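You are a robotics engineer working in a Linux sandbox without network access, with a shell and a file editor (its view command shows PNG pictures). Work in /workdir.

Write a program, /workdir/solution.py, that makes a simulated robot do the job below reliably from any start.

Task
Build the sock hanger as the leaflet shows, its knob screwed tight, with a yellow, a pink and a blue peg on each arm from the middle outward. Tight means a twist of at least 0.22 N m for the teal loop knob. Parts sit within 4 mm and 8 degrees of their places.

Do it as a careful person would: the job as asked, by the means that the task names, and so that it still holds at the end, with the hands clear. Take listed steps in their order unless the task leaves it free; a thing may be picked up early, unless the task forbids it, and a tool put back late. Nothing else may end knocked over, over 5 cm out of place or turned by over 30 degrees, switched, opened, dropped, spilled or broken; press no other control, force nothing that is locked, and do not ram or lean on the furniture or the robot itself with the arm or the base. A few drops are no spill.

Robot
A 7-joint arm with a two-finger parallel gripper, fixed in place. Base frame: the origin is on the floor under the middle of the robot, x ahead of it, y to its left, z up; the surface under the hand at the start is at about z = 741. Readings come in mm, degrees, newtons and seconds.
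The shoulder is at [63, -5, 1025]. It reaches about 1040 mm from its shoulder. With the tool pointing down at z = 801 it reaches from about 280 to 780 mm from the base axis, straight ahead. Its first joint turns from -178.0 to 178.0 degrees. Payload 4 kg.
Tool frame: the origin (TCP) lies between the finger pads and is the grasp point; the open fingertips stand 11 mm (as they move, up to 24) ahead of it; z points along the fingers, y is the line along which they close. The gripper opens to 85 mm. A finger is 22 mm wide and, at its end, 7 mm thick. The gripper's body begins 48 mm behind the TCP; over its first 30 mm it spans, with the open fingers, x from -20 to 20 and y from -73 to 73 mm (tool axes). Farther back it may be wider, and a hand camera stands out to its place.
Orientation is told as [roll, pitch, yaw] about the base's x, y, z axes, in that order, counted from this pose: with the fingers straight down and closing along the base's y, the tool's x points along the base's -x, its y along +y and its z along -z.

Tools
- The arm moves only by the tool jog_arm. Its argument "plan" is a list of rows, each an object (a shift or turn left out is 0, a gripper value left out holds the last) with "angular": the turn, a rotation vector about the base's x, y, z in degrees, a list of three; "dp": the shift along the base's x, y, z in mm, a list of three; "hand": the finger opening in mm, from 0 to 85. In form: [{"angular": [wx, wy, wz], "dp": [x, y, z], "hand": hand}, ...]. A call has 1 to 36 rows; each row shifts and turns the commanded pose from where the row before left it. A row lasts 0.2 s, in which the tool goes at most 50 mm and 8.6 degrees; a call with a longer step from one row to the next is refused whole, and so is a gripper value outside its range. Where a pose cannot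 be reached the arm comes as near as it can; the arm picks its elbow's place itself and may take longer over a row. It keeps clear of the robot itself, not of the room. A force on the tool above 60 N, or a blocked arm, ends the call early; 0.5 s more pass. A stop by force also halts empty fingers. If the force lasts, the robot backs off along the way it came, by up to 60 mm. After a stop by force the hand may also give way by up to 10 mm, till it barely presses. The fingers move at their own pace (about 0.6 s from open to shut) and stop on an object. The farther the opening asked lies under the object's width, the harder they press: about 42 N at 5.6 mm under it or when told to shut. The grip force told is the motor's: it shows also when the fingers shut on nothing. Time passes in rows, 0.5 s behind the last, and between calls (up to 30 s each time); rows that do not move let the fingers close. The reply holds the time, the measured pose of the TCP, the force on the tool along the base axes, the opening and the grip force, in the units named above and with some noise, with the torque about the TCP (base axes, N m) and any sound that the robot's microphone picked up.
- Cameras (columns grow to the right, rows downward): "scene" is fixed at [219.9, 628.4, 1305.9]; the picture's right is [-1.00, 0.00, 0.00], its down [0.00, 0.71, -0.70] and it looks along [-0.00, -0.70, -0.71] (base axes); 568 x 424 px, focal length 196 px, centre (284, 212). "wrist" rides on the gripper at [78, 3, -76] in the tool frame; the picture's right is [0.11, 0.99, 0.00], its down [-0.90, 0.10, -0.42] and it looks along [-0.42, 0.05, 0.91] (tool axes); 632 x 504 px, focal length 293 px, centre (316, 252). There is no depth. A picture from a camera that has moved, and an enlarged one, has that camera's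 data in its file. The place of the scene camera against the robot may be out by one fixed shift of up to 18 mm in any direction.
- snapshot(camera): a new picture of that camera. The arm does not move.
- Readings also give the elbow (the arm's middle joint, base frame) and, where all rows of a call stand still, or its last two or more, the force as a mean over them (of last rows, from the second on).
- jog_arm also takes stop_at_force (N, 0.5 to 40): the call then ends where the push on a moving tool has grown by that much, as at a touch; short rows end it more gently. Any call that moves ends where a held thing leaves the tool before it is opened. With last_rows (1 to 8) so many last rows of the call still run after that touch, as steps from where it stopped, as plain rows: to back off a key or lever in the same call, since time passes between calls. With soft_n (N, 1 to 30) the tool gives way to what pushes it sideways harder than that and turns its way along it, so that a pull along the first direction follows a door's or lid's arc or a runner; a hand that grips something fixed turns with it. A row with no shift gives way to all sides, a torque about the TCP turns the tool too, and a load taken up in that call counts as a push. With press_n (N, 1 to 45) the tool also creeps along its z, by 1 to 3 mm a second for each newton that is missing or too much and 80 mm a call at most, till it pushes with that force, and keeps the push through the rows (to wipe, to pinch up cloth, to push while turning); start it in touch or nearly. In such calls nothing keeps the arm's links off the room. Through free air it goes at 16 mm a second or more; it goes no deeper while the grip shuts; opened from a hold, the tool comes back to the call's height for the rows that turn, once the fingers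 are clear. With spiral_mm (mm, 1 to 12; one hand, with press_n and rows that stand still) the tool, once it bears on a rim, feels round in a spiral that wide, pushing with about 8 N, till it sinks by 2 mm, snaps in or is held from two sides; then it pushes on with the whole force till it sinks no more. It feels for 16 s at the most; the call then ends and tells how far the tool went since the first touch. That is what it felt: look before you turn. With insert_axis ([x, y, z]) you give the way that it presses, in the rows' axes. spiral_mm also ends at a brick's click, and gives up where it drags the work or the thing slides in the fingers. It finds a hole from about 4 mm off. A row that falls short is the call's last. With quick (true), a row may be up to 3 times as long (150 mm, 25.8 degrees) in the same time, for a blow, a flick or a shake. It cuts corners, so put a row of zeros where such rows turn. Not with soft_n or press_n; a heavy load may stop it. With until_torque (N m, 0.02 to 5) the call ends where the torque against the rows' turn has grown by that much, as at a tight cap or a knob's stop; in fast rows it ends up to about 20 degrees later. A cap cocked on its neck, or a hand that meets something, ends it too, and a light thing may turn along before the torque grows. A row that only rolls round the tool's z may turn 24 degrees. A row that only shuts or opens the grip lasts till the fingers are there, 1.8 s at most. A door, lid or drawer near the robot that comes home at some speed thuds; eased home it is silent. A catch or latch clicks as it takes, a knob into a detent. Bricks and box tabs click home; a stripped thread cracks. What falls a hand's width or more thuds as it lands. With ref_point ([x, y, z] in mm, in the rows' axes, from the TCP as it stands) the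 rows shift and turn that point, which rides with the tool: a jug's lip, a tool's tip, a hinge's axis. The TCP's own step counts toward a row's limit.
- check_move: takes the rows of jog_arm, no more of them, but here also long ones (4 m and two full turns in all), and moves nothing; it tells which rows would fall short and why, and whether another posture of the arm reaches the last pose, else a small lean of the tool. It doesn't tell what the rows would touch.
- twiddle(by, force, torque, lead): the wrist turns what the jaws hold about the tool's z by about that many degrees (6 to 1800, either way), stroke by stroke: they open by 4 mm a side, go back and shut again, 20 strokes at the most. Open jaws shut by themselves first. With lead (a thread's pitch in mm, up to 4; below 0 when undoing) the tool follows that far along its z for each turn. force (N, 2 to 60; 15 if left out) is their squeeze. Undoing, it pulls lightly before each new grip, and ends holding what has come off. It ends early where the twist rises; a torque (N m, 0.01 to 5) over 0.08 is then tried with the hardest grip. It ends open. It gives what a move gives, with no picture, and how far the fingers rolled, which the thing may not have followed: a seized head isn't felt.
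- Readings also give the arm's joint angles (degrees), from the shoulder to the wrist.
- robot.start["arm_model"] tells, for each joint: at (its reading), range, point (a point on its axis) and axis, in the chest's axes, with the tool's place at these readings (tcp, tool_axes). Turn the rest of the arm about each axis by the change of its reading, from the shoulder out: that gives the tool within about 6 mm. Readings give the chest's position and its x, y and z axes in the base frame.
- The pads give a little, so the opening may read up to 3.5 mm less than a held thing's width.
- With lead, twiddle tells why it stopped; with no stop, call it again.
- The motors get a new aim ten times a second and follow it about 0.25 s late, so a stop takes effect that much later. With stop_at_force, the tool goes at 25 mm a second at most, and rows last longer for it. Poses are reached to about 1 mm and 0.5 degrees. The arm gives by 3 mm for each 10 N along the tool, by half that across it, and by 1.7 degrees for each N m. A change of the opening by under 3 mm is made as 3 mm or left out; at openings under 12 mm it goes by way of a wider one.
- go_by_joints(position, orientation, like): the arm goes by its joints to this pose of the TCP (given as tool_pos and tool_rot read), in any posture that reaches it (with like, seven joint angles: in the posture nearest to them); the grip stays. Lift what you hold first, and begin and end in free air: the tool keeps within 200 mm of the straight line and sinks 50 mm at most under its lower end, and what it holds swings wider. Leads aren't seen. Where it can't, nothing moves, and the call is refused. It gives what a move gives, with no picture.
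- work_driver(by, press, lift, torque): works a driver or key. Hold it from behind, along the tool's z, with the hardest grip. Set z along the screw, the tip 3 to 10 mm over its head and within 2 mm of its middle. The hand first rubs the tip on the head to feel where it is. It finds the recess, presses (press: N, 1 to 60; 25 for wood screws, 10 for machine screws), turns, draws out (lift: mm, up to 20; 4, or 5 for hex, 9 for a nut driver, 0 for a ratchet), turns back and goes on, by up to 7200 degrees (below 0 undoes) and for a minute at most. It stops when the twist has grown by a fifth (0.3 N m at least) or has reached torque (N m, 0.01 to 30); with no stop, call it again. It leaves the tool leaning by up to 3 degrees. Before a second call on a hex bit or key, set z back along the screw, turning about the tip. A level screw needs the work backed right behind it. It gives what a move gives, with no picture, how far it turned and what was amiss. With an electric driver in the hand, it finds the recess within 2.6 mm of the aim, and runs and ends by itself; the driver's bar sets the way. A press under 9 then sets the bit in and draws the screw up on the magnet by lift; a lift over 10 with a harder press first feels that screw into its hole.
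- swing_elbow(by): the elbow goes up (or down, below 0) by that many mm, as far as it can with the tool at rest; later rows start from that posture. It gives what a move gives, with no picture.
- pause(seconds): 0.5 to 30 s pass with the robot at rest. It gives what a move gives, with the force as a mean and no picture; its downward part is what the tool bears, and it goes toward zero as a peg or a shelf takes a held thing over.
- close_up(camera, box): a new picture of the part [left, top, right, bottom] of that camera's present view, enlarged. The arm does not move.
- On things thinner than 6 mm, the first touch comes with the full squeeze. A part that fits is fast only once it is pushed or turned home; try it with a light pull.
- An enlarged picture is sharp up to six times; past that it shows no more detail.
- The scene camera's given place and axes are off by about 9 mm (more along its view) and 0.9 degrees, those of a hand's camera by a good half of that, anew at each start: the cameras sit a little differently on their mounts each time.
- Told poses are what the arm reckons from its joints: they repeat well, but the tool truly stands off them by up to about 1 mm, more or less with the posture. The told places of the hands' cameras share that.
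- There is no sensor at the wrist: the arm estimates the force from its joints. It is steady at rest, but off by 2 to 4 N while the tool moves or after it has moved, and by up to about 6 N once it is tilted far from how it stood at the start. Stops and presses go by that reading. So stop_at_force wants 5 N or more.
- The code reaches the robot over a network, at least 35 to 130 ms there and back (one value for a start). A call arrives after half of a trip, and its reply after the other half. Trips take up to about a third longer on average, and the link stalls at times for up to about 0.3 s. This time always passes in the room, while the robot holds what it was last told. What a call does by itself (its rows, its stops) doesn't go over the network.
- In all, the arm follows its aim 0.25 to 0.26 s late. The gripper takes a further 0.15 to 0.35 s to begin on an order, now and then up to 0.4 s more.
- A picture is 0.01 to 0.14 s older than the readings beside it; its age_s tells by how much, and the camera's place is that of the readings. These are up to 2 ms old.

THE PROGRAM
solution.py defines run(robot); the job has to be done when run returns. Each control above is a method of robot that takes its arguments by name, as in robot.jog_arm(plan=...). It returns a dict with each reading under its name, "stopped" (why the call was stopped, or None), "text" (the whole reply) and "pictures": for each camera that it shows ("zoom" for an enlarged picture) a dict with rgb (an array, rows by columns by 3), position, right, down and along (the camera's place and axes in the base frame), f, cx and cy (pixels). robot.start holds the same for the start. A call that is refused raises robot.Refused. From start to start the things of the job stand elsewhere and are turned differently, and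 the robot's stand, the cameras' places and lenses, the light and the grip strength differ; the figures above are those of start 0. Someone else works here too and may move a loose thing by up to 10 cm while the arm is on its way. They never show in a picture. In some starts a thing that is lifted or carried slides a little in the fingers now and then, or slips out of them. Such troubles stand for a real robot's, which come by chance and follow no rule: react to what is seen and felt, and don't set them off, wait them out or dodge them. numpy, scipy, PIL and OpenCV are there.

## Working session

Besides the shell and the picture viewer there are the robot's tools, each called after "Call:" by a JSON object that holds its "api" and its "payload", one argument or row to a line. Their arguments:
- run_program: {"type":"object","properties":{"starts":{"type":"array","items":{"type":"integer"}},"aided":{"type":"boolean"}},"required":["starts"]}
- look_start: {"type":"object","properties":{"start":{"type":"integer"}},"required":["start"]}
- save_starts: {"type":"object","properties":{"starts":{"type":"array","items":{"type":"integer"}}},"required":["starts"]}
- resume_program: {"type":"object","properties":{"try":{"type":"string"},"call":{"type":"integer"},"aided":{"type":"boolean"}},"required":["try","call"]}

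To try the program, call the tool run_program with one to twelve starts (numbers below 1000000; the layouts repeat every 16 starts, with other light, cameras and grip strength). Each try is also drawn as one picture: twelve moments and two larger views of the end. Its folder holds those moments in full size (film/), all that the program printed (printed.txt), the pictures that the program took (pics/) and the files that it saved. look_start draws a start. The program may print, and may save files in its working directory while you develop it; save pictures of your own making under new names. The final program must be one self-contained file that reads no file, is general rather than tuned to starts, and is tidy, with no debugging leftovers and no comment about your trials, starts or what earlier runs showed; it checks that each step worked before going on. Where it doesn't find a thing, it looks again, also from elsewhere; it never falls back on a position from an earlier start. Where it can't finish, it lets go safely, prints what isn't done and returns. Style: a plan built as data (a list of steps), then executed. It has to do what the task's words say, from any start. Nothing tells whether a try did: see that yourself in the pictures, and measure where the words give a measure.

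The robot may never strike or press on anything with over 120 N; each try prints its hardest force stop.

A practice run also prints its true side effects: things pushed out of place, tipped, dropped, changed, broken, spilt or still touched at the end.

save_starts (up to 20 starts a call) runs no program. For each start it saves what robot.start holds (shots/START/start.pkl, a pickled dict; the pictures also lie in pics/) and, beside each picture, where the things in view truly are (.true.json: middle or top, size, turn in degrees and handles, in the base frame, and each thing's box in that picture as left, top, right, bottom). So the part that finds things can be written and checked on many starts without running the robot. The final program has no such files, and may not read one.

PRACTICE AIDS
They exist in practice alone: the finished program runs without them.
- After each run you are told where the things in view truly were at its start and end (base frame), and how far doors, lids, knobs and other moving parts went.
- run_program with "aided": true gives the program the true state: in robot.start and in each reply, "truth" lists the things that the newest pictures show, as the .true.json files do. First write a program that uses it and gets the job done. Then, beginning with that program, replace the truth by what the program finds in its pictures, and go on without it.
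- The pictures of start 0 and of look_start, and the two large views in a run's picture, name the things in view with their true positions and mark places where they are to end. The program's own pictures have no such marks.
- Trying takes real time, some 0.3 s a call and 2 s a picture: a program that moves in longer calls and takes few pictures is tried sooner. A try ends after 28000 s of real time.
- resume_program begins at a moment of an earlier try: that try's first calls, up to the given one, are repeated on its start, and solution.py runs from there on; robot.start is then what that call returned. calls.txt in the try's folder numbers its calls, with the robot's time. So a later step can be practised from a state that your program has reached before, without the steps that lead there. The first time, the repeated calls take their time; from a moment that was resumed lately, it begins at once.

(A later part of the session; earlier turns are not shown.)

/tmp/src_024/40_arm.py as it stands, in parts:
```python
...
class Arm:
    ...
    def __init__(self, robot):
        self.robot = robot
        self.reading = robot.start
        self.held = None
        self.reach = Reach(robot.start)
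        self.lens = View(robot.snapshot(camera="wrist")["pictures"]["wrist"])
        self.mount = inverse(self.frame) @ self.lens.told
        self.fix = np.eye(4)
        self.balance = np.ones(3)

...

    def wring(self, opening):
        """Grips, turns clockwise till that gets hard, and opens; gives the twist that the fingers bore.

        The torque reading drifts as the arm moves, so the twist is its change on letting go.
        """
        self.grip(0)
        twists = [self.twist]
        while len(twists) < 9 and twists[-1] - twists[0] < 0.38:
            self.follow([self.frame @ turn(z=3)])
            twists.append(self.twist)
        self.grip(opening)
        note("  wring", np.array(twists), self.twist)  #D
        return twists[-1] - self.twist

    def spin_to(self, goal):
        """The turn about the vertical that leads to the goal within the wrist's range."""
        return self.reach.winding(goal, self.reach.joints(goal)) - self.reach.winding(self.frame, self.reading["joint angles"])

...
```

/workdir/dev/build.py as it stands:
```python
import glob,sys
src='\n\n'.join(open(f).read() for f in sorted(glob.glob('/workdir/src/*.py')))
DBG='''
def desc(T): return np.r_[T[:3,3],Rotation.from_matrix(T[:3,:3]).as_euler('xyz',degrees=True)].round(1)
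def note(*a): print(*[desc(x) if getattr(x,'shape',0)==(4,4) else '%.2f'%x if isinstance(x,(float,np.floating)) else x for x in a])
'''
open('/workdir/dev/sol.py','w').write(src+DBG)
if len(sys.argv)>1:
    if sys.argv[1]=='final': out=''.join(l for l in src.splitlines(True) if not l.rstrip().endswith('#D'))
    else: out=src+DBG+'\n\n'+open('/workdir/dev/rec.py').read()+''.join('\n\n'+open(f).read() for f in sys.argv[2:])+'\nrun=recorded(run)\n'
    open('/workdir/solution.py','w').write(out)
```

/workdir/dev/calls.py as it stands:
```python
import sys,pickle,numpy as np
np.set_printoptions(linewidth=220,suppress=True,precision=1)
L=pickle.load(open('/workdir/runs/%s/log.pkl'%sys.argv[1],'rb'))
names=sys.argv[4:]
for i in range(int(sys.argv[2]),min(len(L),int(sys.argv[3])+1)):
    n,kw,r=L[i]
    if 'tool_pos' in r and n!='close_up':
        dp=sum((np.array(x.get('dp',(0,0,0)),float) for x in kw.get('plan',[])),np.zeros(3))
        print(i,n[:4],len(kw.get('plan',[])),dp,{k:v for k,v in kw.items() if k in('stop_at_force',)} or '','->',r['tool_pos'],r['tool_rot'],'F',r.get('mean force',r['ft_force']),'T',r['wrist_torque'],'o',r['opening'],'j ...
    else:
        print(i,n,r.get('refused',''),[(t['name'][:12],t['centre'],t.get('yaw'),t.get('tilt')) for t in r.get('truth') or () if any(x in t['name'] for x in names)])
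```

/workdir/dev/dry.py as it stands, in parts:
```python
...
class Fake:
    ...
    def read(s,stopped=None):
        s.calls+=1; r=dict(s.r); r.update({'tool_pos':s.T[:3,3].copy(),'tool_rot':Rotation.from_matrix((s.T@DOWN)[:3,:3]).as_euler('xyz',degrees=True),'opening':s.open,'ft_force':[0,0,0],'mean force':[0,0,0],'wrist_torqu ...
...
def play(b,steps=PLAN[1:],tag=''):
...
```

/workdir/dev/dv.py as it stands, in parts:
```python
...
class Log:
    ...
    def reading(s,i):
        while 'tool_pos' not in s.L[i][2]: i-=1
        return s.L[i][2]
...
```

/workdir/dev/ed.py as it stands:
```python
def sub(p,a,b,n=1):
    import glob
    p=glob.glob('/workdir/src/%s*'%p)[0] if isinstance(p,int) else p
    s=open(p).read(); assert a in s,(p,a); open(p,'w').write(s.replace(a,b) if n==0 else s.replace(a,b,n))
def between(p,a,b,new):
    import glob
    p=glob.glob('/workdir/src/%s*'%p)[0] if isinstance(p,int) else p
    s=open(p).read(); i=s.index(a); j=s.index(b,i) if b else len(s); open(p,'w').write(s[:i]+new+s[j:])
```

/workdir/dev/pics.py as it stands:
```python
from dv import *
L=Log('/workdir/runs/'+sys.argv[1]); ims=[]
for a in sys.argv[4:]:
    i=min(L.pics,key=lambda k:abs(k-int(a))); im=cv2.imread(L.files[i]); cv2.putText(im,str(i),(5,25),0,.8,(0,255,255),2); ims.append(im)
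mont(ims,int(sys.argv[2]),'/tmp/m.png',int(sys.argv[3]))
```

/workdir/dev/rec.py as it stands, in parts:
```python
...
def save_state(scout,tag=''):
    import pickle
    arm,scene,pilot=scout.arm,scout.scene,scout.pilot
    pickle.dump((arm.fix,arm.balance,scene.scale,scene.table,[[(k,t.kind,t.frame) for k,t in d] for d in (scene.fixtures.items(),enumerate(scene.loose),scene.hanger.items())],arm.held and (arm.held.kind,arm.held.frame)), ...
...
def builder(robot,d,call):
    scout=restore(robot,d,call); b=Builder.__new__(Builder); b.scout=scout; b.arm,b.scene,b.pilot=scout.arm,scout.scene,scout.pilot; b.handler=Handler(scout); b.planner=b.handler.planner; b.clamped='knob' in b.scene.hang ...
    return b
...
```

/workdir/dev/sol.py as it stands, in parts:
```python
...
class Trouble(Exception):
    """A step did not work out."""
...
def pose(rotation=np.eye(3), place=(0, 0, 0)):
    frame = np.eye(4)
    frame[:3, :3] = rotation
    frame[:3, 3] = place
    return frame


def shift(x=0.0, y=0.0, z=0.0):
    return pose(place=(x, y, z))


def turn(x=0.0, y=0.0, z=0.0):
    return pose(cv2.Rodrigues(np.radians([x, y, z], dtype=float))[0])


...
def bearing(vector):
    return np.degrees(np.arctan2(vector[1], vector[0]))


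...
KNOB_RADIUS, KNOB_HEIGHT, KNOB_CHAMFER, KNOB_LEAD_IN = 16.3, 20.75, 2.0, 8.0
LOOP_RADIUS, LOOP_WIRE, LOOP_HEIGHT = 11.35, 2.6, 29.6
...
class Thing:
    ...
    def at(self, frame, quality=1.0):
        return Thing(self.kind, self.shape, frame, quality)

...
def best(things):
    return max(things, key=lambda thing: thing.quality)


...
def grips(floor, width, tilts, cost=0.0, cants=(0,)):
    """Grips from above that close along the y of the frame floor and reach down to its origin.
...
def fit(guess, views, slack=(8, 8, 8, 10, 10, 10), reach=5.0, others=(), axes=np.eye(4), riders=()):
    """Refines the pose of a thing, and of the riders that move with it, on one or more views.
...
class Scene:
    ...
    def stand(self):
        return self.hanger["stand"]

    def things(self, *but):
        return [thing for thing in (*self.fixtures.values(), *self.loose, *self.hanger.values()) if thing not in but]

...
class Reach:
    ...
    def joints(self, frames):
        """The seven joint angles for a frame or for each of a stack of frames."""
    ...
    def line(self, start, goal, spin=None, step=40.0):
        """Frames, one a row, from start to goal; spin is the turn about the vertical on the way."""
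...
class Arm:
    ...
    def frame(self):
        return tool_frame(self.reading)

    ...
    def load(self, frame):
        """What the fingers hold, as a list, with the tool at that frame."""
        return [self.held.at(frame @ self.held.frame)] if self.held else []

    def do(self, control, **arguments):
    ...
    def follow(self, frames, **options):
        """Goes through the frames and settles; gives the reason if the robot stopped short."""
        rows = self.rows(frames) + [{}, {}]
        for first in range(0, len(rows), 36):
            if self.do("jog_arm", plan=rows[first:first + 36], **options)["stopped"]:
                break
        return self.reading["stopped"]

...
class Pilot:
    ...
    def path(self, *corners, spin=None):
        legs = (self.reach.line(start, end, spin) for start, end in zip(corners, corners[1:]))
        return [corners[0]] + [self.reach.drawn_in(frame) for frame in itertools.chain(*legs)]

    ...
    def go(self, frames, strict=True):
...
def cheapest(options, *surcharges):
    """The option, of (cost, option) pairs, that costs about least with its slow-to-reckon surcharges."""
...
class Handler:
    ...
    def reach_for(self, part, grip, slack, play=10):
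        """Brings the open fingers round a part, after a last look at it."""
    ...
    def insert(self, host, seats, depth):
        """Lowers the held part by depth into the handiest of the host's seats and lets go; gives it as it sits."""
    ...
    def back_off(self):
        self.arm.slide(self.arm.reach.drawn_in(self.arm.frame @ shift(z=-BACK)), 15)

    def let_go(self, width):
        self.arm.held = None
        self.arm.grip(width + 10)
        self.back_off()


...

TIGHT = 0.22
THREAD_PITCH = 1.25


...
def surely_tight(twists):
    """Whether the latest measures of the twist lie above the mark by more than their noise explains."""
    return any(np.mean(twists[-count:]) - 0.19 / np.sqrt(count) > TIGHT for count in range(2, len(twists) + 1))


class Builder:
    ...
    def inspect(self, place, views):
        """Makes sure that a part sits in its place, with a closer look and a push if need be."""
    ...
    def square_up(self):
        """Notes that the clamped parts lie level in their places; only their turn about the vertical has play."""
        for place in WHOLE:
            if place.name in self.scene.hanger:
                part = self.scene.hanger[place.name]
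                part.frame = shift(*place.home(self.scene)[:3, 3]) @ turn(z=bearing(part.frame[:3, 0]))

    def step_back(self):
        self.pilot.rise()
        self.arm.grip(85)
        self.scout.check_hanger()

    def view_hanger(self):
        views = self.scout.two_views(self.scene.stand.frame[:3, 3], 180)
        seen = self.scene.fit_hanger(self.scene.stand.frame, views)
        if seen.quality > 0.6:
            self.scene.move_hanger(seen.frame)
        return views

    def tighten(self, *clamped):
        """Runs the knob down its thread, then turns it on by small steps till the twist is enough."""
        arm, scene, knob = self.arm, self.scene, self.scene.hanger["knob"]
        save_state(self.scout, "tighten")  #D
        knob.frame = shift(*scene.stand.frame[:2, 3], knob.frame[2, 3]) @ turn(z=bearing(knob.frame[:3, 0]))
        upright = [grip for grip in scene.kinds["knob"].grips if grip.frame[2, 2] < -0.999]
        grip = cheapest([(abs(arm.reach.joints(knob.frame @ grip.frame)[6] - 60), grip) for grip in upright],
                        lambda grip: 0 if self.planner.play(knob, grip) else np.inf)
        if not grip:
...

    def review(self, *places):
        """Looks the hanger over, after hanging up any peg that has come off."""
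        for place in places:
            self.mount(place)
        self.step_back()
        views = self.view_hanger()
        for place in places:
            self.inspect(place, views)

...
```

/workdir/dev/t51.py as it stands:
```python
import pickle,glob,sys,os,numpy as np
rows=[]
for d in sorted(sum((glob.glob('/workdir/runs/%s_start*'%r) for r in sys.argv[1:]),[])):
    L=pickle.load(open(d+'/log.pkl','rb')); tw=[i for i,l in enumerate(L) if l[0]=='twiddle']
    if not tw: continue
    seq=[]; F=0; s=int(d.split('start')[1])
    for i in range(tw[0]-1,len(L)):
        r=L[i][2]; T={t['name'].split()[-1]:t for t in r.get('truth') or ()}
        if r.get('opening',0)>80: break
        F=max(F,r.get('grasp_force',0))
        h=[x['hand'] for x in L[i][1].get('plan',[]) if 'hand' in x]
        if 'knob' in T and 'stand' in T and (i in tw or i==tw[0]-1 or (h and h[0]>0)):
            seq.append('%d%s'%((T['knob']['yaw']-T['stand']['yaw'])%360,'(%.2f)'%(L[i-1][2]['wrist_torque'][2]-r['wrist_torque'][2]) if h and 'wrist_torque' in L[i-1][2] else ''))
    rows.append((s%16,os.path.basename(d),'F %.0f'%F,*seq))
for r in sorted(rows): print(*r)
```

```bash
cd /workdir && python3 dev/calls.py 024_start42 628 676 | cut -c1-200; python3 dev/pics.py 024_start42 2 600 344 627
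```

```text
628 jog_ 3 [ -0.    0.2 -22.8]  -> [612.0, 243.0, 973.3] [0.2, -0.4, -89.0] F [0.7, 0.11, 0.77] T [-0.09, 0.12, -0.04] o 51.9 j [28 44 10 55 -6 82 71]  
629 jog_ 5 [ -0.7   0.8 -14.1] {'stop_at_force': 7.0} -> [611.7, 244.1, 958.9] [0.0, 0.0, -89.0] F [0.4, 0.58, 0.95] T [-0.26, -0.11, 0.01] o 51.9 j [28 44 10 56 -7 80 71]  
630 jog_ 5 [ -0.4  -0.3 -13.7] {'stop_at_force': 7.0} -> [611.4, 243.8, 946.0] [0.0, 0.0, -89.0] F [0.08, 0.72, 1.19] T [-0.17, 0.02, -0.15] o 51.9 j [28 45  9 58 -7 78 71]  
631 jog_ 3 [-0.1  0.  -4.8] {'stop_at_force': 7.0} -> [611.1, 244.2, 940.5] [0.0, 0.1, -88.6] F [0.07, 0.49, 0.56] T [-0.19, 0.03, 0.02] o 51.9 j [28 45  9 59 -7 77 72]  
632 twid 0 [0. 0. 0.]  -> [610.9, 244.0, 940.8] [0.1, 0.0, -88.9] F [0.36, -0.28, -0.62] T [-0.06, 0.05, -0.13] o 47.5 j [28 45  9 59 -6 77 71] the twist at the wrist rose to the torque asked for 
633 jog_ 3 [0. 0. 0.]  -> [610.9, 243.9, 940.8] [0.1, 0.0, -88.9] F [0.37, -0.39, -0.69] T [-0.07, 0.05, -0.15] o 47.5 j [28 45  9 59 -6 77 71]  
634 jog_ 3 [0. 0. 0.]  -> [610.9, 243.9, 940.9] [0.1, 0.0, -88.9] F [0.36, -0.35, -0.55] T [-0.07, -0.14, -0.16] o 31.7 j [28 45  9 59 -6 77 71]  
635 jog_ 3 [0. 0. 0.]  -> [610.9, 244.3, 940.9] [0.1, 0.0, -91.4] F [0.73, 1.2, -0.04] T [-0.23, -0.02, 0.03] o 31.7 j [28 45  9 59 -7 77 69]  
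636 jog_ 3 [0. 0. 0.]  -> [611.0, 243.2, 940.9] [0.1, 0.0, -94.6] F [-0.52, -1.59, 1.31] T [0.01, 0.05, 0.01] o 31.2 j [28 45 10 59 -7 77 66]  
637 jog_ 3 [0. 0. 0.]  -> [611.0, 243.8, 941.0] [0.1, 0.0, -97.5] F [1.04, -0.48, 0.65] T [-0.06, -0.05, 0.15] o 31.2 j [28 45 11 59 -8 77 63]  
638 jog_ 3 [0. 0. 0.]  -> [611.0, 244.0, 941.0] [0.1, 0.0, -100.7] F [0.81, 0.07, 0.88] T [-0.05, -0.12, 0.12] o 31.2 j [29 45 11 59 -8 77 60]  
639 jog_ 3 [0. 0. 0.]  -> [611.1, 244.0, 941.0] [0.0, 0.0, -103.6] F [0.23, 0.44, 0.31] T [-0.26, 0.02, 0.18] o 31.2 j [29 45 12 59 -8 77 58]  
640 jog_ 3 [0. 0. 0.]  -> [611.1, 243.9, 941.0] [0.0, 0.0, -106.5] F [0.9, -0.06, 1.34] T [-0.12, 0.24, 0.23] o 31.2 j [29 45 12 59 -9 77 55]  
641 jog_ 3 [0. 0. 0.]  -> [611.1, 243.9, 940.9] [0.0, -0.1, -107.0] F [1.06, 0.5, 1.13] T [-0.16, 0.24, -0.05] o 41.1 j [29 45 12 59 -9 77 55]  
642 jog_ 5 [-0.2  0.1 -0.1]  -> [611.0, 243.5, 940.6] [-0.1, 0.2, -89.0] F [0.32, -0.01, -0.39] T [-0.12, 0.08, -0.14] o 41.1 j [27 45  8 59 -6 77 71]  
643 jog_ 3 [0. 0. 0.]  -> [610.9, 243.5, 940.6] [-0.1, 0.2, -89.0] F [0.18, -0.12, -0.51] T [-0.16, 0.22, -0.16] o 31.7 j [27 45  8 59 -6 77 71]  
644 jog_ 3 [0. 0. 0.]  -> [610.9, 243.4, 940.6] [0.0, 0.1, -91.7] F [0.56, -0.36, 1.06] T [-0.19, 0.0, 0.05] o 31.7 j [28 45  8 59 -6 77 68]  
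645 jog_ 3 [0. 0. 0.]  -> [611.0, 244.1, 940.6] [0.0, 0.1, -94.4] F [1.22, 0.43, 0.74] T [0.05, 0.04, -0.12] o 31.7 j [28 45  9 59 -7 77 66]  
646 jog_ 3 [0. 0. 0.]  -> [610.9, 243.4, 940.6] [0.1, 0.2, -97.4] F [0.16, -0.21, 1.69] T [-0.18, -0.17, 0.0] o 31.2 j [28 45 10 59 -7 76 63]  
647 jog_ 3 [0. 0. 0.]  -> [611.0, 243.8, 940.6] [0.1, 0.2, -100.5] F [0.42, -0.42, 0.5] T [-0.07, -0.02, -0.04] o 31.2 j [28 45 10 59 -8 77 60]  
648 jog_ 3 [0. 0. 0.]  -> [611.0, 243.5, 940.6] [0.1, 0.1, -103.6] F [1.13, 0.11, 0.76] T [-0.04, 0.12, -0.03] o 31.2 j [29 45 11 59 -8 77 58]  
649 jog_ 3 [0. 0. 0.]  -> [611.1, 243.8, 940.6] [0.1, 0.1, -106.3] F [0.84, -0.1, 1.05] T [-0.14, 0.05, -0.01] o 31.2 j [29 45 12 59 -8 77 55]  
650 jog_ 3 [0. 0. 0.]  -> [610.9, 243.3, 940.6] [0.1, 0.1, -109.5] F [0.3, 0.1, 1.01] T [-0.22, -0.04, 0.11] o 31.2 j [29 45 12 59 -9 77 52]  
651 jog_ 3 [0. 0. 0.]  -> [611.1, 243.7, 940.6] [0.1, 0.2, -112.4] F [0.18, 0.87, 0.87] T [-0.41, -0.1, 0.08] o 31.2 j [29 45 13 59 -9 77 49]  
652 jog_ 3 [0. 0. 0.]  -> [610.3, 243.5, 940.6] [0.1, 0.2, -113.0] F [-0.1, 0.42, 0.52] T [-0.19, -0.09, -0.03] o 41.6 j [30 45 13 59 -9 77 49]  
653 jog_ 6 [0.6 0.5 0.2]  -> [610.6, 244.3, 941.3] [0.1, 0.1, -88.9] F [-0.11, 0.58, -0.3] T [-0.13, -0.04, -0.12] o 41.6 j [28 45  9 59 -6 77 71]  
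654 jog_ 3 [0. 0. 0.]  -> [610.8, 244.3, 941.2] [0.2, 0.1, -88.9] F [0.47, 0.75, -0.41] T [-0.12, -0.23, -0.16] o 31.7 j [28 45  9 59 -6 77 71]  
655 jog_ 3 [0. 0. 0.]  -> [611.0, 244.8, 941.2] [-0.2, -0.1, -91.0] F [1.14, 1.0, 0.5] T [-0.08, 0.11, 0.0] o 31.7 j [28 45  9 58 -6 77 69]  
656 jog_ 3 [0. 0. 0.]  -> [611.0, 243.9, 941.2] [-0.2, -0.1, -94.4] F [0.13, -1.3, 0.34] T [0.06, -0.01, 0.14] o 31.7 j [28 45 10 58 -7 77 66]  
657 jog_ 3 [0. 0. 0.]  -> [610.9, 243.6, 941.2] [-0.1, -0.2, -97.4] F [-0.68, -1.59, 0.1] T [-0.23, -0.02, 0.15] o 31.2 j [28 45 10 58 -7 77 63]  
658 jog_ 3 [0. 0. 0.]  -> [611.3, 244.0, 941.2] [-0.2, -0.4, -100.3] F [-0.38, -1.6, 1.42] T [-0.02, 0.01, 0.09] o 31.2 j [29 45 11 58 -8 78 60]  
659 jog_ 3 [0. 0. 0.]  -> [611.4, 244.4, 941.2] [-0.1, -0.3, -103.2] F [0.76, 1.32, 0.13] T [-0.12, -0.05, 0.18] o 31.2 j [29 45 12 58 -8 78 58]  
660 jog_ 3 [0. 0. 0.]  -> [611.3, 243.9, 941.2] [-0.1, -0.3, -106.1] F [-0.53, 0.04, 1.58] T [-0.16, 0.08, 0.09] o 31.2 j [29 45 12 58 -9 78 55]  
661 jog_ 3 [0. 0. 0.]  -> [611.5, 244.4, 941.2] [-0.1, -0.2, -109.0] F [1.87, 0.63, 1.06] T [-0.31, -0.14, 0.19] o 31.2 j [30 45 13 58 -9 78 53]  
662 jog_ 3 [0. 0. 0.]  -> [611.5, 244.2, 941.2] [-0.1, -0.2, -112.0] F [0.54, -1.14, -0.06] T [0.19, 0.14, 0.18] o 31.2 j [ 30  45  13  58 -10  78  50]  
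663 jog_ 3 [0. 0. 0.]  -> [611.5, 244.2, 941.2] [-0.1, -0.2, -112.5] F [0.54, -0.93, 0.06] T [0.06, 0.0, -0.06] o 41.6 j [ 30  45  13  58 -10  78  49]  
664 jog_ 5 [-0.6 -0.2 -0.4]  -> [611.0, 244.0, 940.6] [-0.3, 0.3, -89.1] F [-0.24, 0.51, 1.66] T [-0.46, -0.05, -0.11] o 41.6 j [27 45  7 58 -6 77 71]  
665 jog_ 3 [0. 0. 0.]  -> [611.2, 244.0, 940.7] [-0.2, 0.3, -89.1] F [-0.49, 0.47, 1.97] T [-0.42, -0.08, -0.09] o 31.7 j [27 45  8 59 -6 77 71]  
666 jog_ 3 [0. 0. 0.]  -> [611.2, 244.4, 940.7] [-0.2, 0.3, -91.5] F [0.77, 0.88, 0.56] T [-0.27, 0.08, 0.22] o 31.7 j [27 45  8 59 -6 77 68]  
667 jog_ 3 [0. 0. 0.]  -> [611.1, 243.6, 940.7] [0.0, 0.3, -94.7] F [0.8, -0.15, 0.33] T [-0.3, -0.14, 0.26] o 31.7 j [27 45  9 59 -6 77 66]  
668 jog_ 3 [0. 0. 0.]  -> [611.2, 244.4, 940.7] [0.0, 0.3, -97.8] F [1.12, -0.24, 1.88] T [-0.07, -0.08, 0.08] o 31.2 j [28 45  9 59 -7 77 63]  
669 jog_ 3 [0. 0. 0.]  -> [611.1, 244.3, 940.7] [0.1, 0.3, -100.5] F [3.43, -0.27, 0.81] T [0.01, 0.1, 0.03] o 31.2 j [28 45 10 59 -7 76 60]  
670 jog_ 3 [0. 0. 0.]  -> [611.1, 243.9, 940.7] [0.0, 0.2, -103.8] F [1.93, 0.36, 1.98] T [-0.18, -0.17, 0.23] o 31.2 j [29 45 12 59 -9 77 58]  
671 jog_ 3 [0. 0. 0.]  -> [611.3, 244.2, 940.7] [0.0, 0.2, -106.4] F [2.74, 0.99, 0.78] T [-0.09, 0.21, 0.13] o 31.2 j [ 30  45  13  59 -10  77  56]  
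672 jog_ 3 [0. 0. 0.]  -> [611.1, 243.7, 940.7] [0.0, 0.2, -109.4] F [2.48, -0.74, 0.96] T [-0.22, 0.15, 0.25] o 31.2 j [ 30  45  14  59 -10  77  53]  
673 jog_ 3 [0. 0. 0.]  -> [611.4, 244.4, 940.7] [0.1, 0.3, -112.6] F [3.55, 0.79, 1.51] T [-0.21, 0.11, 0.28] o 31.2 j [ 30  45  14  59 -10  77  50]  
674 jog_ 3 [0. 0. 0.]  -> [610.5, 243.9, 940.8] [0.1, 0.3, -113.1] F [1.42, 0.41, 0.39] T [-0.09, 0.05, -0.34] o 41.6 j [ 30  45  14  60 -10  77  50]  
675 jog_ 3 [0. 0. 0.]  -> [610.5, 243.9, 940.7] [0.1, 0.3, -113.1] F [0.34, 0.15, -0.26] T [-0.1, 0.06, -0.33] o 41.6 j [ 30  45  14  60 -10  77  50]  
676 jog_ 6 [-0.2 -0.2 55. ]  -> [610.1, 243.5, 995.3] [0.1, 0.3, -113.1] F [0.85, 0.07, 0.79] T [-0.23, 0.18, -0.16] o 41.6 j [ 30  43  14  52 -10  85  49]  
```

View /tmp/m.png

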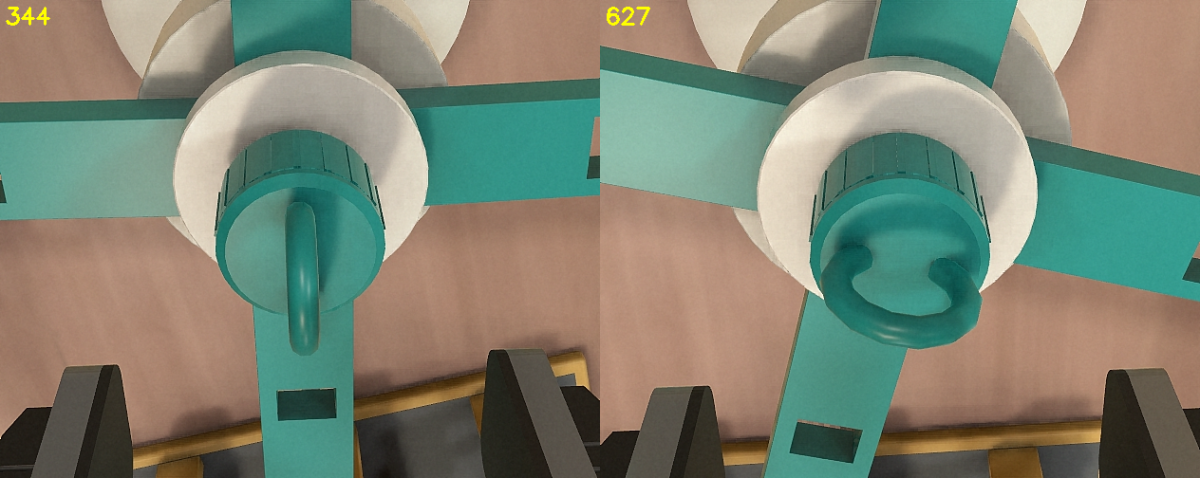

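```bash
cd /workdir && cat > dev/t57.py <<'E'
import pickle,glob,sys,os,numpy as np
np.set_printoptions(linewidth=200,suppress=True,precision=2)
rows=[]
for d in sorted(sum((glob.glob('/workdir/runs/%s_start*'%r) for r in sys.argv[1:]),[])):
    L=pickle.load(open(d+'/log.pkl','rb')); tw=[i for i,l in enumerate(L) if l[0]=='twiddle']
    if not tw: continue
    T=[];Y=[];F=0
    for i in range(tw[0]+1,len(L)):
        r=L[i][2]
        if r.get('opening',0)>80: break
        F=max(F,r.get('grasp_force',0))
        h=[x['hand'] for x in L[i][1].get('plan',[]) if 'hand' in x]
        p=L[i-1][2]
        if h and h[0]>0 and p.get('grasp_force',0)>10:
            T.append(p['wrist_torque'][2]-r['wrist_torque'][2]); Y.append((p['tool_rot'][2]-r['tool_rot'][2]+180)%360-180)
    rows.append((F,os.path.basename(d),'n %d twist %.2f spring %.2f ratio %.2f'%(len(T),np.mean(T),np.mean(Y),np.mean(Y)/np.mean(T)),np.array(Y)[:14]))
for r in sorted(rows,key=lambda r:r[0]): print(*r)
E
python3 dev/t57.py 021 024; cat runs/024_start42/pics/$(ls runs/024_start42/pics | grep json | sed -n 20p); grep -n "LOOP_" src/10_shapes.py | head -2
```

```text
20.7 024_start42 n 30 twist 0.21 spring 0.36 ratio 1.72 [0.5 0.  0.6 0.5 0.5 0.5 0.5 0.5 0.5 0.5 0.5 0.  0.6 0. ]
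21.7 021_start21 n 16 twist 0.26 spring 0.51 ratio 1.94 [0.6 0.5 0.5 0.5 0.6 0.5 0.5 0.6 0.5 0.5 0.5 0.5 0.3 0.5]
23.5 024_start40 n 10 twist 0.28 spring 0.57 ratio 2.04 [0.6 0.5 0.5 0.5 0.5 0.5 0.5 1.  0.5 0.6]
26.3 024_start33 n 2 twist 0.41 spring 0.55 ratio 1.36 [0.5 0.6]
26.4 024_start37 n 7 twist 0.25 spring 0.49 ratio 1.94 [0.4 0.5 0.5 0.6 0.5 0.6 0.3]
26.7 021_start27 n 11 twist 0.15 spring 0.30 ratio 2.00 [0.  0.  0.  0.  0.  0.  0.  0.5 0.9 0.8 1.1]
27.2 024_start43 n 4 twist 0.35 spring 0.80 ratio 2.29 [0.5 1.  0.6 1.1]
27.4 024_start38 n 7 twist 0.29 spring 0.56 ratio 1.94 [0.  1.  0.8 0.5 0.5 0.5 0.6]
29.4 021_start16 n 4 twist 0.33 spring 0.58 ratio 1.72 [0.  0.8 0.5 1. ]
30.1 024_start39 n 3 twist 0.35 spring 0.77 ratio 2.19 [0.5 1.  0.8]
31.6 021_start29 n 7 twist 0.27 spring 0.43 ratio 1.56 [0.4 0.  0.5 0.1 1.  0.5 0.5]
33.1 021_start17 n 3 twist 0.28 spring 0.53 ratio 1.93 [0.5 0.6 0.5]
34.2 021_start18 n 5 twist 0.27 spring 0.36 ratio 1.34 [0.  0.3 0.5 0.5 0.5]
35.1 024_start35 n 3 twist 0.30 spring 0.37 ratio 1.24 [0.5 0.  0.6]
35.4 024_start36 n 4 twist 0.29 spring 0.50 ratio 1.72 [0.5 0.  0.5 1. ]
37.5 024_start41 n 3 twist 0.40 spring 0.90 ratio 2.27 [0.6 1.  1.1]
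38.2 024_start32 n 2 twist 0.39 spring 0.75 ratio 1.92 [0.5 1. ]
38.6 021_start3 n 5 twist 0.26 spring 0.48 ratio 1.85 [0.  0.5 0.6 0.6 0.7]
38.6 024_start34 n 4 twist 0.35 spring 0.90 ratio 2.59 [0.5 1.  1.1 1. ]
40.1 021_start15 n 2 twist 0.40 spring 0.50 ratio 1.25 [0.5 0.5]
41.4 021_start8 n 3 twist 0.42 spring 0.70 ratio 1.68 [0.5 0.5 1.1]
42.2 021_start9 n 3 twist 0.32 spring 0.63 ratio 2.00 [0.  0.9 1. ]
43.3 021_start23 n 2 twist 0.37 spring 0.40 ratio 1.08 [0.  0.8]
{"position": [397.4, 688.9, 990.4], "right": [0.8906, -0.1028, 0.4432], "down": [-0.2883, -0.8812, 0.3747], "along": [0.352, -0.4614, -0.8144], "f": 532.7, "cx": 356.4, "cy": 461.4, "age_s": 0.05}133:LOOP_RADIUS, LOOP_WIRE, LOOP_HEIGHT = 11.35, 2.6, 29.6
181:    wire = circle(LOOP_WIRE, 0, 10) + (LOOP_RADIUS, 0, 0)
```

```bash
cd /workdir && python3 dev/t51.py 021 | cut -c1-220; cat dev/rec.py | sed -n 1,40p; grep -n "def grips" -A14 src/15_kinds.py; grep -n "def fingertip" -A5 src/10_shapes.py; sed -n 1,45p src/15_kinds.py
```

```text
0 021_start16 F 29 135 135 135 55 46(0.18) 33(0.39) 23(0.30) 22(0.47) 22(-0.01)
1 021_start17 F 33 255 255 254 252 251 247(0.05) 226(0.39) 220(0.39) 220(0.01)
2 021_start18 F 34 169 169 169 260 256(0.06) 238(0.18) 235(0.28) 222(0.40) 222(0.42) 222(-0.01)
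3 021_start3 F 39 347 347 347 346 69 80(0.05) 63(0.16) 44(0.43) 44(0.22) 42(0.44) 42(0.01)
5 021_start21 F 22 137 138 139 229 215(0.19) 213(0.18) 207(0.28) 204(0.33) 202(0.17) 202(0.24) 201(0.21) 201(0.30) 200(0.21) 200(0.31) 200(0.26) 200(0.41) 200(0.17) 200(0.23) 200(0.17) 200(0.52) 200(0.00)
7 021_start23 F 43 106 106 106 268 253(0.27) 238(0.47) 238(0.00)
8 021_start8 F 41 346 345 344 297 274(0.25) 269(0.40) 266(0.60) 266(-0.01)
9 021_start9 F 42 55 54 52 278 280(0.08) 251(0.39) 246(0.48) 246(-0.01)
11 021_start27 F 27 270 272 271 270 221 227(0.06) 234(0.01) 233(-0.02) 224(0.09) 234(0.05) 227(0.07) 223(0.12) 209(0.21) 196(0.33) 196(0.35) 193(0.38) 193(-0.01)
13 021_start29 F 32 229 229 229 229 80 59(0.31) 54(0.29) 52(0.27) 48(0.01) 48(0.38) 49(0.21) 48(0.45) 48(0.00)
15 021_start15 F 40 315 314 315 174 157(0.40) 155(0.40) 155(0.01)
def recorded(run):
    import pickle,traceback,time,builtins
    class Rec:
        def __init__(s,robot): s._r=robot; s.start=robot.start; s.Refused=robot.Refused; s.log=[('start',{},s._strip(robot.start))]; s.truth=robot.start.get('truth')
        def _strip(s,r):
            r=dict(r); r['pictures']={k:{kk:vv for kk,vv in v.items() if kk!='rgb'} for k,v in r.get('pictures',{}).items()}; return r
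        def __getattr__(s,name):
            def call(**kw):
                try: r=getattr(s._r,name)(**kw)
                except s.Refused as e:
                    s.log.append((name,kw,{'refused':str(e),'pictures':{}})); raise
                s.log.append((name,kw,s._strip(r)))
                if r.get('truth'): s.truth=r['truth']
                if len(s.log)%50==0: pickle.dump(s.log,open('log.pkl','wb'))
                return r
            return call
    def wrapped(robot):
        rec=Rec(robot); out=open('out.txt','w')
        def pr(*a,**k): builtins.print('[%d]'%(len(rec.log)-1),*a,file=out,flush=True)
        globals()['print']=pr; globals()['REC']=rec
        np.set_printoptions(linewidth=200,suppress=True,precision=2)
        try: run(rec)
        except Exception: pr('CRASH',traceback.format_exc()); builtins.print('CRASH')
        finally: pickle.dump(rec.log,open('log.pkl','wb'))
    return wrapped

def save_state(scout,tag=''):
    import pickle
    arm,scene,pilot=scout.arm,scout.scene,scout.pilot
    pickle.dump((arm.fix,arm.balance,scene.scale,scene.table,[[(k,t.kind,t.frame) for k,t in d] for d in (scene.fixtures.items(),enumerate(scene.loose),scene.hanger.items())],arm.held and (arm.held.kind,arm.held.frame)),open('state%d.pkl'%(len(REC.log)-1),'wb')); note('SAVED',tag)
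def restore(robot,d,call):
    import pickle
    d='/workdir/runs/'+d; first=pickle.load(open(d+'/log.pkl','rb'))[0][2]
    r=robot.pause(seconds=.5); robot.start={**first,**r,'arm_model':first['arm_model']}; robot.log[0]=('start',{},robot.start)
    arm=Arm(robot); sc=Scene(); pilot=Pilot(arm,sc); scout=Scout(pilot)
    arm.fix,arm.balance,s,sc.table,(fx,lo,bu),held=pickle.load(open(d+'/state%d.pkl'%call,'rb')); sc.scale=s; sc.kinds=kinds_of(s)
    def mk(k,f): return Thing(k,stand_shape(s) if k=='stand' else foot_shape(s) if k=='foot' else post_shape(s) if k=='post' else leaflet_shape() if k=='leaflet' else sc.kinds[k].shape,f)
    sc.fixtures={n:mk(k,f) for n,k,f in fx}; sc.loose=[mk(k,f) for n,k,f in lo]; sc.hanger={n:mk(k,f) for n,k,f in bu}
    arm.held=held and mk(*held)
    return scout
18:def grips(floor, width, tilts, cost=0.0, cants=(0,)):
19-    """Grips from above that close along the y of the frame floor and reach down to its origin.
20-
21-    A tilt is a lean about the closing line, a cant a lean across it.
22-    """
23-    found = []
24-    for tilt, cant, flip in itertools.product(tilts, cants, (0, 180)):
25-        corner = 11 * np.sin(np.radians(tilt))
26-        frame = (floor @ turn(x=cant) @ shift(corner, 0, abs(corner)) @ turn(y=-tilt) @ turn(z=flip) @ DOWN
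27-                 @ shift(z=-fingertip(width)))
28-        found.append(Grip(frame, width, cost + (tilt / 45) ** 2 + abs(cant) / 10))
29-    return found
30-
31-
32-def skew_grips(floor, width, skews, cost):
285:def fingertip(opening):
286-    """How far the fingertips stand ahead of the TCP; they swing on a parallel linkage."""
287-    return np.sqrt(57.2 ** 2 - (min(opening, 85) / 2 - 5.5) ** 2) - 33.2
288-
289-
290-@functools.cache
# ---------------------------------------------------------------- the kit

PEGS = ("yellow peg", "pink peg", "blue peg")
BOTH_WAYS = (0, -12, 12, -24, 24, -35, 35, -45, 45)
STEEP = (35, 45, 53)
ALL_ROUND = tuple(range(0, 360, 15))


@dataclass(eq=False)
class Grip:
    """The tool's frame in a part's frame; a part met at a skew turns as the fingers close."""
    frame: np.ndarray
    width: float
    cost: float
    skew: bool = False


def grips(floor, width, tilts, cost=0.0, cants=(0,)):
    """Grips from above that close along the y of the frame floor and reach down to its origin.

    A tilt is a lean about the closing line, a cant a lean across it.
    """
    found = []
    for tilt, cant, flip in itertools.product(tilts, cants, (0, 180)):
        corner = 11 * np.sin(np.radians(tilt))
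        frame = (floor @ turn(x=cant) @ shift(corner, 0, abs(corner)) @ turn(y=-tilt) @ turn(z=flip) @ DOWN
                 @ shift(z=-fingertip(width)))
        found.append(Grip(frame, width, cost + (tilt / 45) ** 2 + abs(cant) / 10))
    return found


def skew_grips(floor, width, skews, cost):
    """Grips that are turned by the skews about the floor's z."""
    return [Grip(grip.frame, grip.width, grip.cost, True) for skew in skews for way in (-skew, skew)
            for grip in grips(floor @ turn(z=way), width + 0.55 * skew, (0, -24, 24, -45, 45), cost + skew / 20)]


def end_on(grip):
    """Whether, with the tool at this frame of a peg, the camera looks along the shank."""
    return angle(carry(grip, ROUGH_CAMERA), UP) < 25


@dataclass
class Lie:
    """How a part is turned as it is let go and once it has settled; an arm may bridge the tray's walls."""
```

```bash
cd /workdir && cat > dev/x_loop.py <<'E'
def run(robot):
    b=builder(robot,'024_start42',621); arm,sc=b.arm,b.scene; knob=sc.hanger['knob']; s=sc.scale
    gs=grips(shift(z=s*KNOB_HEIGHT+2.5),2*s*LOOP_WIRE,(0,))
    grip=min(gs,key=lambda g:abs(arm.reach.joints(knob.frame@g.frame)[6]-30))
    b.handler.reach_for(knob,grip,(1,1,1,.01,.01,10)); 
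    def rep(tag):
        robot.close_up(camera='wrist',box=[200,200,430,400])
        note(tag,arm.reading['tool_pos'],arm.reading['tool_rot'][2],arm.force,arm.reading['wrist_torque'][2],arm.opening,arm.reading['grasp_force'],arm.reading.get('sound'),[(t['name'][-5:],t['yaw']) for t in REC.truth if 'stand' in t['name'] or 'knob' in t['name']])
    rep('open'); arm.grip(0); start=arm.frame; rep('shut')
    for n in (4,6,8):
        for k in range(n):
            arm.follow([arm.frame@turn(z=3)]); rep('turn')
        arm.grip(20); rep('free'); arm.grip(0); rep('shut')
    b.handler.let_go(grip.width); rep('free'); b.step_back()
E
python3 dev/build.py dev dev/x_loop.py
```

```text
(no output)
```

Call:
{"api": "resume_program", "payload": {
  "try": "024_start42",
  "call": 621,
  "aided": true
}}

```text
start 42: the program ran to its end; ended at 1342 s after 72 calls; force stops 0; side effects: none; picture: runs/025_start42/film.png
truly, at the start (base frame, mm): sock hanger stand middle [611.0, 244.0, 834.0], turned -148.0 degrees; teal hanger arm middle [507.0, 657.0, 751.0], turned 144.0 degrees; teal hanger arm middle [538.0, 550.0, 770.0], turned -4.0 degrees; teal hanger arm middle [542.0, 493.0, 770.0], turned 0.0 degrees; teal hanger arm middle [530.0, 446.0, 770.0], turned -4.0 degrees; white hub cover middle [680.0, 559.0, 761.0], turned -54.0 degrees; teal loop knob middle [666.0, 441.0, 765.0], turned -148.0 degrees; yellow hanging peg middle [655.0, -96.0, 787.0], turned 80.0 degrees; yellow hanging peg middle [497.0, -144.0, 787.0], turned 90.0 degrees; yellow hanging peg middle [575.0, -50.0, 787.0], turned -80.0 degrees; yellow hanging peg middle [654.0, -4.0, 787.0], turned 90.0 degrees; pink hanging peg middle [496.0, -51.0, 787.0], turned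 90.0 degrees; pink hanging peg middle [655.0, -143.0, 787.0], turned -100.0 degrees; pink hanging peg middle [497.0, -97.0, 787.0], turned -94.0 degrees; pink hanging peg middle [575.0, -4.0, 787.0], turned -93.0 degrees; blue hanging peg middle [576.0, -143.0, 787.0], turned 86.0 degrees
truly, at the end (base frame, mm): sock hanger stand middle [610.0, 246.0, 834.0], turned -171.0 degrees; teal hanger arm middle [681.0, 195.0, 889.0], turned -36.0 degrees; teal hanger arm middle [661.0, 318.0, 888.0], turned 55.0 degrees; teal hanger arm middle [538.0, 296.0, 888.0], turned 146.0 degrees; teal hanger arm middle [559.0, 176.0, 888.0], turned -126.0 degrees; white hub cover middle [610.0, 247.0, 909.0], turned -11.0 degrees; teal loop knob middle [610.0, 246.0, 935.0], turned -38.0 degrees; yellow hanging peg middle [655.0, -96.0, 787.0], turned 80.0 degrees; yellow hanging peg middle [497.0, -144.0, 787.0], turned 90.0 degrees; yellow hanging peg middle [575.0, -50.0, 787.0], turned -80.0 degrees; yellow hanging peg middle [654.0, -4.0, 787.0], turned 90.0 degrees; pink hanging peg middle [496.0, -51.0, 787.0], turned 90.0 degrees; pink hanging peg middle [655.0, -143.0, 787.0], turned -100.0 degrees; pink hanging peg middle [497.0, -97.0, 787.0], turned -94.0 degrees; pink hanging peg middle [575.0, -4.0, 787.0], turned -93.0 degrees; blue hanging peg middle [576.0, -143.0, 787.0], turned 86.0 degrees
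```

```bash
cd /workdir && cat runs/025_start42/out.txt | cut -c1-200
```

```text
[6]   hanger [ 0.1  0.  -0.  -0.  -0.   0.1] 0.91
[7]   seen [-0.5 -0.   0.4  0.  -0.   2.9] 0.85
[12] open [611.3, 243.4, 960.8] 165.90 [0.85 0.73 0.71] 0.08 24.90 0.10 None [('stand', -152.0), (' knob', -14.0)]
[14] shut [611.3, 243.5, 960.6] 166.30 [ 0.61 -0.06  1.42] 0.02 5.30 18.10 None [('stand', -152.0), (' knob', -14.0)]
[16] turn [611.3, 243.5, 960.6] 163.90 [0.07 0.28 1.43] 0.22 5.90 18.60 None [('stand', -152.0), (' knob', -14.0)]
[18] turn [611.3, 243.5, 960.7] 161.00 [ 0.16 -0.51  1.8 ] 0.20 6.80 19.70 None [('stand', -152.0), (' knob', -15.0)]
[20] turn [611.2, 243.5, 960.7] 158.00 [0.57 0.58 1.09] 0.23 7.70 19.50 None [('stand', -152.0), (' knob', -15.0)]
[22] turn [611.2, 243.5, 960.7] 155.10 [ 0.48 -0.03  0.87] 0.32 8.40 20.00 None [('stand', -152.0), (' knob', -16.0)]
[24] free [611.2, 243.5, 960.7] 154.00 [0.01 0.22 0.89] -0.09 20.50 0.10 None [('stand', -152.0), (' knob', -16.0)]
[26] shut [611.2, 243.5, 960.7] 154.70 [-0.06 -0.33  0.74] 0.28 8.40 19.20 None [('stand', -152.0), (' knob', -16.0)]
[28] turn [611.2, 243.5, 960.7] 151.90 [ 1.44 -1.3   0.94] 0.44 9.70 19.70 None [('stand', -152.0), (' knob', -16.0)]
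[30] turn [611.2, 243.5, 960.8] 148.90 [-0.02 -0.6   0.16] 0.29 10.30 19.50 None [('stand', -152.0), (' knob', -17.0)]
[32] turn [611.2, 243.5, 960.8] 146.00 [-0.53  1.12 -0.57] 0.47 11.20 19.60 None [('stand', -152.0), (' knob', -17.0)]
[34] turn [611.2, 243.5, 960.8] 143.00 [-0.06 -0.69  0.97] 0.33 12.30 19.80 None [('stand', -152.0), (' knob', -17.0)]
[36] turn [611.3, 243.5, 960.9] 139.80 [-0.02  0.54  0.88] 0.38 13.20 20.00 None [('stand', -152.0), (' knob', -18.0)]
[38] turn [611.3, 243.5, 960.9] 137.00 [ 1.04 -0.65  1.23] 0.34 14.10 19.60 None [('stand', -152.0), (' knob', -18.0)]
[40] free [611.3, 243.5, 960.8] 136.00 [0.5  0.22 1.61] -0.10 20.00 0.10 None [('stand', -152.0), (' knob', -18.0)]
[42] shut [611.2, 243.5, 960.9] 136.50 [0.22 0.48 1.88] 0.23 14.10 20.10 None [('stand', -152.0), (' knob', -18.0)]
[44] turn [611.2, 243.5, 960.9] 134.00 [-0.19 -0.95  1.1 ] 0.33 14.70 19.80 None [('stand', -152.0), (' knob', -18.0)]
[46] turn [611.3, 243.5, 960.9] 131.00 [ 0.44 -0.24  0.38] 0.27 16.10 19.60 None [('stand', -152.0), (' knob', -19.0)]
[48] turn [611.3, 243.4, 960.9] 127.80 [-0.31  0.22  1.29] 0.37 16.70 19.90 None [('stand', -152.0), (' knob', -19.0)]
[50] turn [611.3, 243.4, 961.0] 125.00 [0.84 0.3  0.68] 0.48 17.60 19.90 None [('stand', -152.0), (' knob', -19.0)]
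[52] turn [611.3, 243.5, 961.0] 121.80 [-0.86  0.87  0.09] 0.36 18.50 19.80 None [('stand', -152.0), (' knob', -19.0)]
[54] turn [611.3, 243.5, 961.0] 119.00 [0.54 0.27 0.86] 0.26 19.10 19.80 None [('stand', -152.0), (' knob', -19.0)]
[56] turn [611.3, 243.5, 961.0] 116.00 [0.41 0.5  1.23] 0.39 20.00 19.50 None [('stand', -153.0), (' knob', -19.0)]
[58] turn [611.3, 243.6, 961.0] 112.80 [-0.25 -0.22  0.53] 0.12 20.90 19.60 None [('stand', -153.0), (' knob', -19.0)]
[60] free [611.3, 243.5, 961.0] 112.20 [0.12 0.31 0.08] -0.31 20.90 1.60 None [('stand', -153.0), (' knob', -19.0)]
[62] shut [611.3, 243.5, 961.0] 112.40 [ 0.3   0.42 -0.07] -0.19 20.90 17.70 None [('stand', -153.0), (' knob', -19.0)]
[65] free [611.9, 243.1, 999.2] 111.90 [-0.1 -0.4  0.1] -0.05 14.70 0.00 None [('stand', -171.0), (' knob', -38.0)]
[68]   hanger [ 3.9  2.1 -0.   0.  -0.  -1.5] 0.22
[72]   hanger sought [  3.4   2.3  -0.    0.   -0.  -18.7] 0.92
```

```bash
cd /workdir && python3 - <<'E'
import sys
sys.path.insert(0,'dev')
from ed import *
print(open('dev/ed.py').read())
between(40,'    def wring(self, opening):','    def spin_to(self, goal):','''    def wring(self, width):
        """Grips, turns clockwise till that gets hard or pries the fingers apart, and opens; gives the twist that they bore.

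        The torque reading drifts as the arm moves, so the twist is its change on letting go.
        """
        free = self.twist
        self.grip(0)
        self.strength = self.reading["grasp_force"]
        for _ in range(8):
            if self.twist - free > 0.38 or self.opening > width + 3:
                break
            self.follow([self.frame @ turn(z=3)])
        loaded = self.twist
        note("  wring", _, free, loaded, self.opening, self.strength)  #D
        self.grip(self.opening + 10)
        return loaded - self.twist

''')
sub(40,'''        self.held = None
        self.reach = Reach''','''        self.held = None
        self.strength = 0.0
        self.reach = Reach''')
E
grep -n "def spin_to" -B4 -A3 src/40_arm.py; grep -n "class Kind" -A22 src/15_kinds.py
```

```text
def sub(p,a,b,n=1):
    import glob
    p=glob.glob('/workdir/src/%s*'%p)[0] if isinstance(p,int) else p
    s=open(p).read(); assert a in s,(p,a); open(p,'w').write(s.replace(a,b) if n==0 else s.replace(a,b,n))
def between(p,a,b,new):
    import glob
    p=glob.glob('/workdir/src/%s*'%p)[0] if isinstance(p,int) else p
    s=open(p).read(); i=s.index(a); j=s.index(b,i) if b else len(s); open(p,'w').write(s[:i]+new+s[j:])

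201-        note("  wring", _, free, loaded, self.opening, self.strength)  #D
202-        self.grip(self.opening + 10)
203-        return loaded - self.twist
204-
205:    def spin_to(self, goal):
206-        """The turn about the vertical that leads to the goal within the wrist's range."""
207-        return self.reach.winding(goal, self.reach.joints(goal)) - self.reach.winding(self.frame, self.reading["joint angles"])
208-
53:class Kind:
54-    """A sort of thing.
55-
56-    Each rest is a way it may be found lying, with the height of its middle over the table;
57-    twins are poses that look much the same, and spins the turns about its z that change nothing.
58-    Grips are firm enough for mounting it, holds only for laying it down anew in one of its lies.
59-    Pushes are ways for the shut fingers to bear on its top.
60-    """
61-    shape: Shape
62-    rests: list
63-    yaw_step: int
64-    twins: list = field(default_factory=list)
65-    spins: tuple = (0,)
66-    grips: list = field(default_factory=list)
67-    holds: list = field(default_factory=list)
68-    lies: list = field(default_factory=list)
69-    pushes: list = field(default_factory=list)
70-
71-
72-def pushes_on(height):
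73-    return [push for spin in (0, 90) for push in grips(turn(z=spin) @ shift(z=height), 0, BOTH_WAYS)]
74-
75-
```

```bash
cd /workdir && python3 - <<'E'
import sys
sys.path.insert(0,'dev')
from ed import *
between(80,'    def tighten(self, *clamped):','    def review(self, *places):','''    def reach_for_knob(self, knob, grips):
        """Brings the fingers round the knob with that grip which leaves the wrist room to turn."""
        knob.frame = shift(*self.scene.stand.frame[:2, 3], knob.frame[2, 3]) @ turn(z=bearing(knob.frame[:3, 0]))
        grip = cheapest([(abs(self.arm.reach.joints(knob.frame @ grip.frame)[6] - 60), grip) for grip in grips],
                        lambda grip: 0 if self.planner.play(knob, grip) else np.inf)
        if not grip:
            raise Trouble("the hand has no room over the knob")
        self.handler.reach_for(knob, grip, (1, 1, 1, 0.01, 0.01, 10))
        return grip

    def turn_body(self, knob):
        """Runs the knob down its thread and turns it on by small steps; tells whether that has made it tight."""
        arm, twists = self.arm, []
        grip = self.reach_for_knob(knob, [grip for grip in self.scene.kinds["knob"].grips if grip.frame[2, 2] < -0.999])
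        if any(arm.do("twiddle", by=720, force=20, torque=0.1, lead=THREAD_PITCH)["stopped"] for _ in range(6)):
            start = pose((knob.frame @ grip.frame)[:3, :3], arm.frame[:3, 3])
            while len(twists) < 12 and not surely_tight(twists):
                arm.follow(arm.reach.line(arm.frame, start, arm.spin_to(start)))
                twists.append(arm.wring(grip.width))
            self.square_up()
        note("twists", np.array(twists), arm.strength)  #D
        return surely_tight(twists) and arm.strength > STRONG

    def turn_loop(self, knob):
        """Turns the knob on by its loop, like a wing nut; tells whether that has made it tight."""
        scale, twists = self.scene.scale, []
        grip = self.reach_for_knob(knob, grips(shift(z=scale * KNOB_HEIGHT + 2.5), 2 * scale * LOOP_WIRE, (0,)))
        while len(twists) < 6 and not surely_tight(twists):
            twists.append(self.arm.wring(grip.width))
        note("twists by loop", np.array(twists), self.arm.strength)  #D
        return surely_tight(twists)

    def tighten(self, *clamped):
        """Screws the knob tight by its round body, and by its loop as well where the fingers are too weak for that."""
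        scene, knob = self.scene, self.scene.hanger["knob"]
        save_state(self.scout, "tighten")  #D
        for way in (self.turn_body, self.turn_loop):
            tight = way(knob)
            self.handler.back_off()
            self.step_back()
            views = self.view_hanger()
            knob.frame = best(fit(knob.at(knob.frame @ turn(z=yaw)), views, (1, 1, 3, 1, 1, 15), 3, scene.things(knob))
                              for yaw in range(0, 180, 20)).frame
            if tight:
                break
        else:
            raise Trouble("the knob does not get tight")
        self.clamped = True
        for place in clamped:
            self.inspect(place, views)

''')
sub(80,'''TIGHT = 0.22
''','''TIGHT = 0.22
STRONG = 29.0
''')
E
python3 dev/build.py dev; grep -n "twiddle" -A12 dev/dry.py | head -40; grep -n "grasp_force" dev/dry.py | head; python3 - <<'E'
import pickle
for s in (32,33,42):
    L=pickle.load(open(f'/workdir/runs/024_start{s}/log.pkl','rb'))
    print([ (e[2]['opening'], e[2]['tool_pos'][2]) for e in L if e[0]=='twiddle'])
E
```

```text
21:    def twiddle(s,**kw): return s.read('twist')
22-def patch():
23-    same=lambda s,t,*a,**k:t.at(t.frame,.95)
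24-    sol.Scene.refit=sol.Scene.locate=same; sol.Scene.righted=lambda s,p,*a:p; sol.fit=lambda t,*a,**k:t.at(t.frame,.95)
25-    sol.Scout.restock=lambda s,near:s.two_views(np.r_[near[:2],s.scene.table+20],170)
26-    def look(arm,*a):
27-        v=arm.vantage(arm.frame); v.tool=arm.frame; return v
28-    sol.Arm.press=lambda *a:True
29-    sol.Arm.look=look; sol.save_state=lambda *a:0; sol.REC=types.SimpleNamespace(log=[(0,0,{})])
30-def load(layout,d=None,call=None):
31-    d=d or (glob.glob('/workdir/runs/019_start%d'%layout) or glob.glob('/workdir/runs/016_start%d'%layout))[0]
32-    ns=sorted(int(os.path.basename(f)[5:-4]) for f in glob.glob(d+'/state[0-9]*.pkl'))
33-    scout=state(d,call or ns[0]); b=Builder.__new__(Builder); b.scout=scout; b.arm,b.scene,b.pilot=scout.arm,scout.scene,scout.pilot; b.handler=Handler(scout); b.planner=b.handler.planner; b.clamped=False; b.left_sites=[]
[(48.3, 953.5), (48.3, 951.9), (48.3, 950.8)]
[(50.7, 967.2), (50.7, 966.2), (50.7, 964.7), (50.7, 963.6)]
[(47.3, 946.8), (47.3, 945.0), (47.3, 943.0), (46.4, 942.4), (47.5, 940.8)]
```

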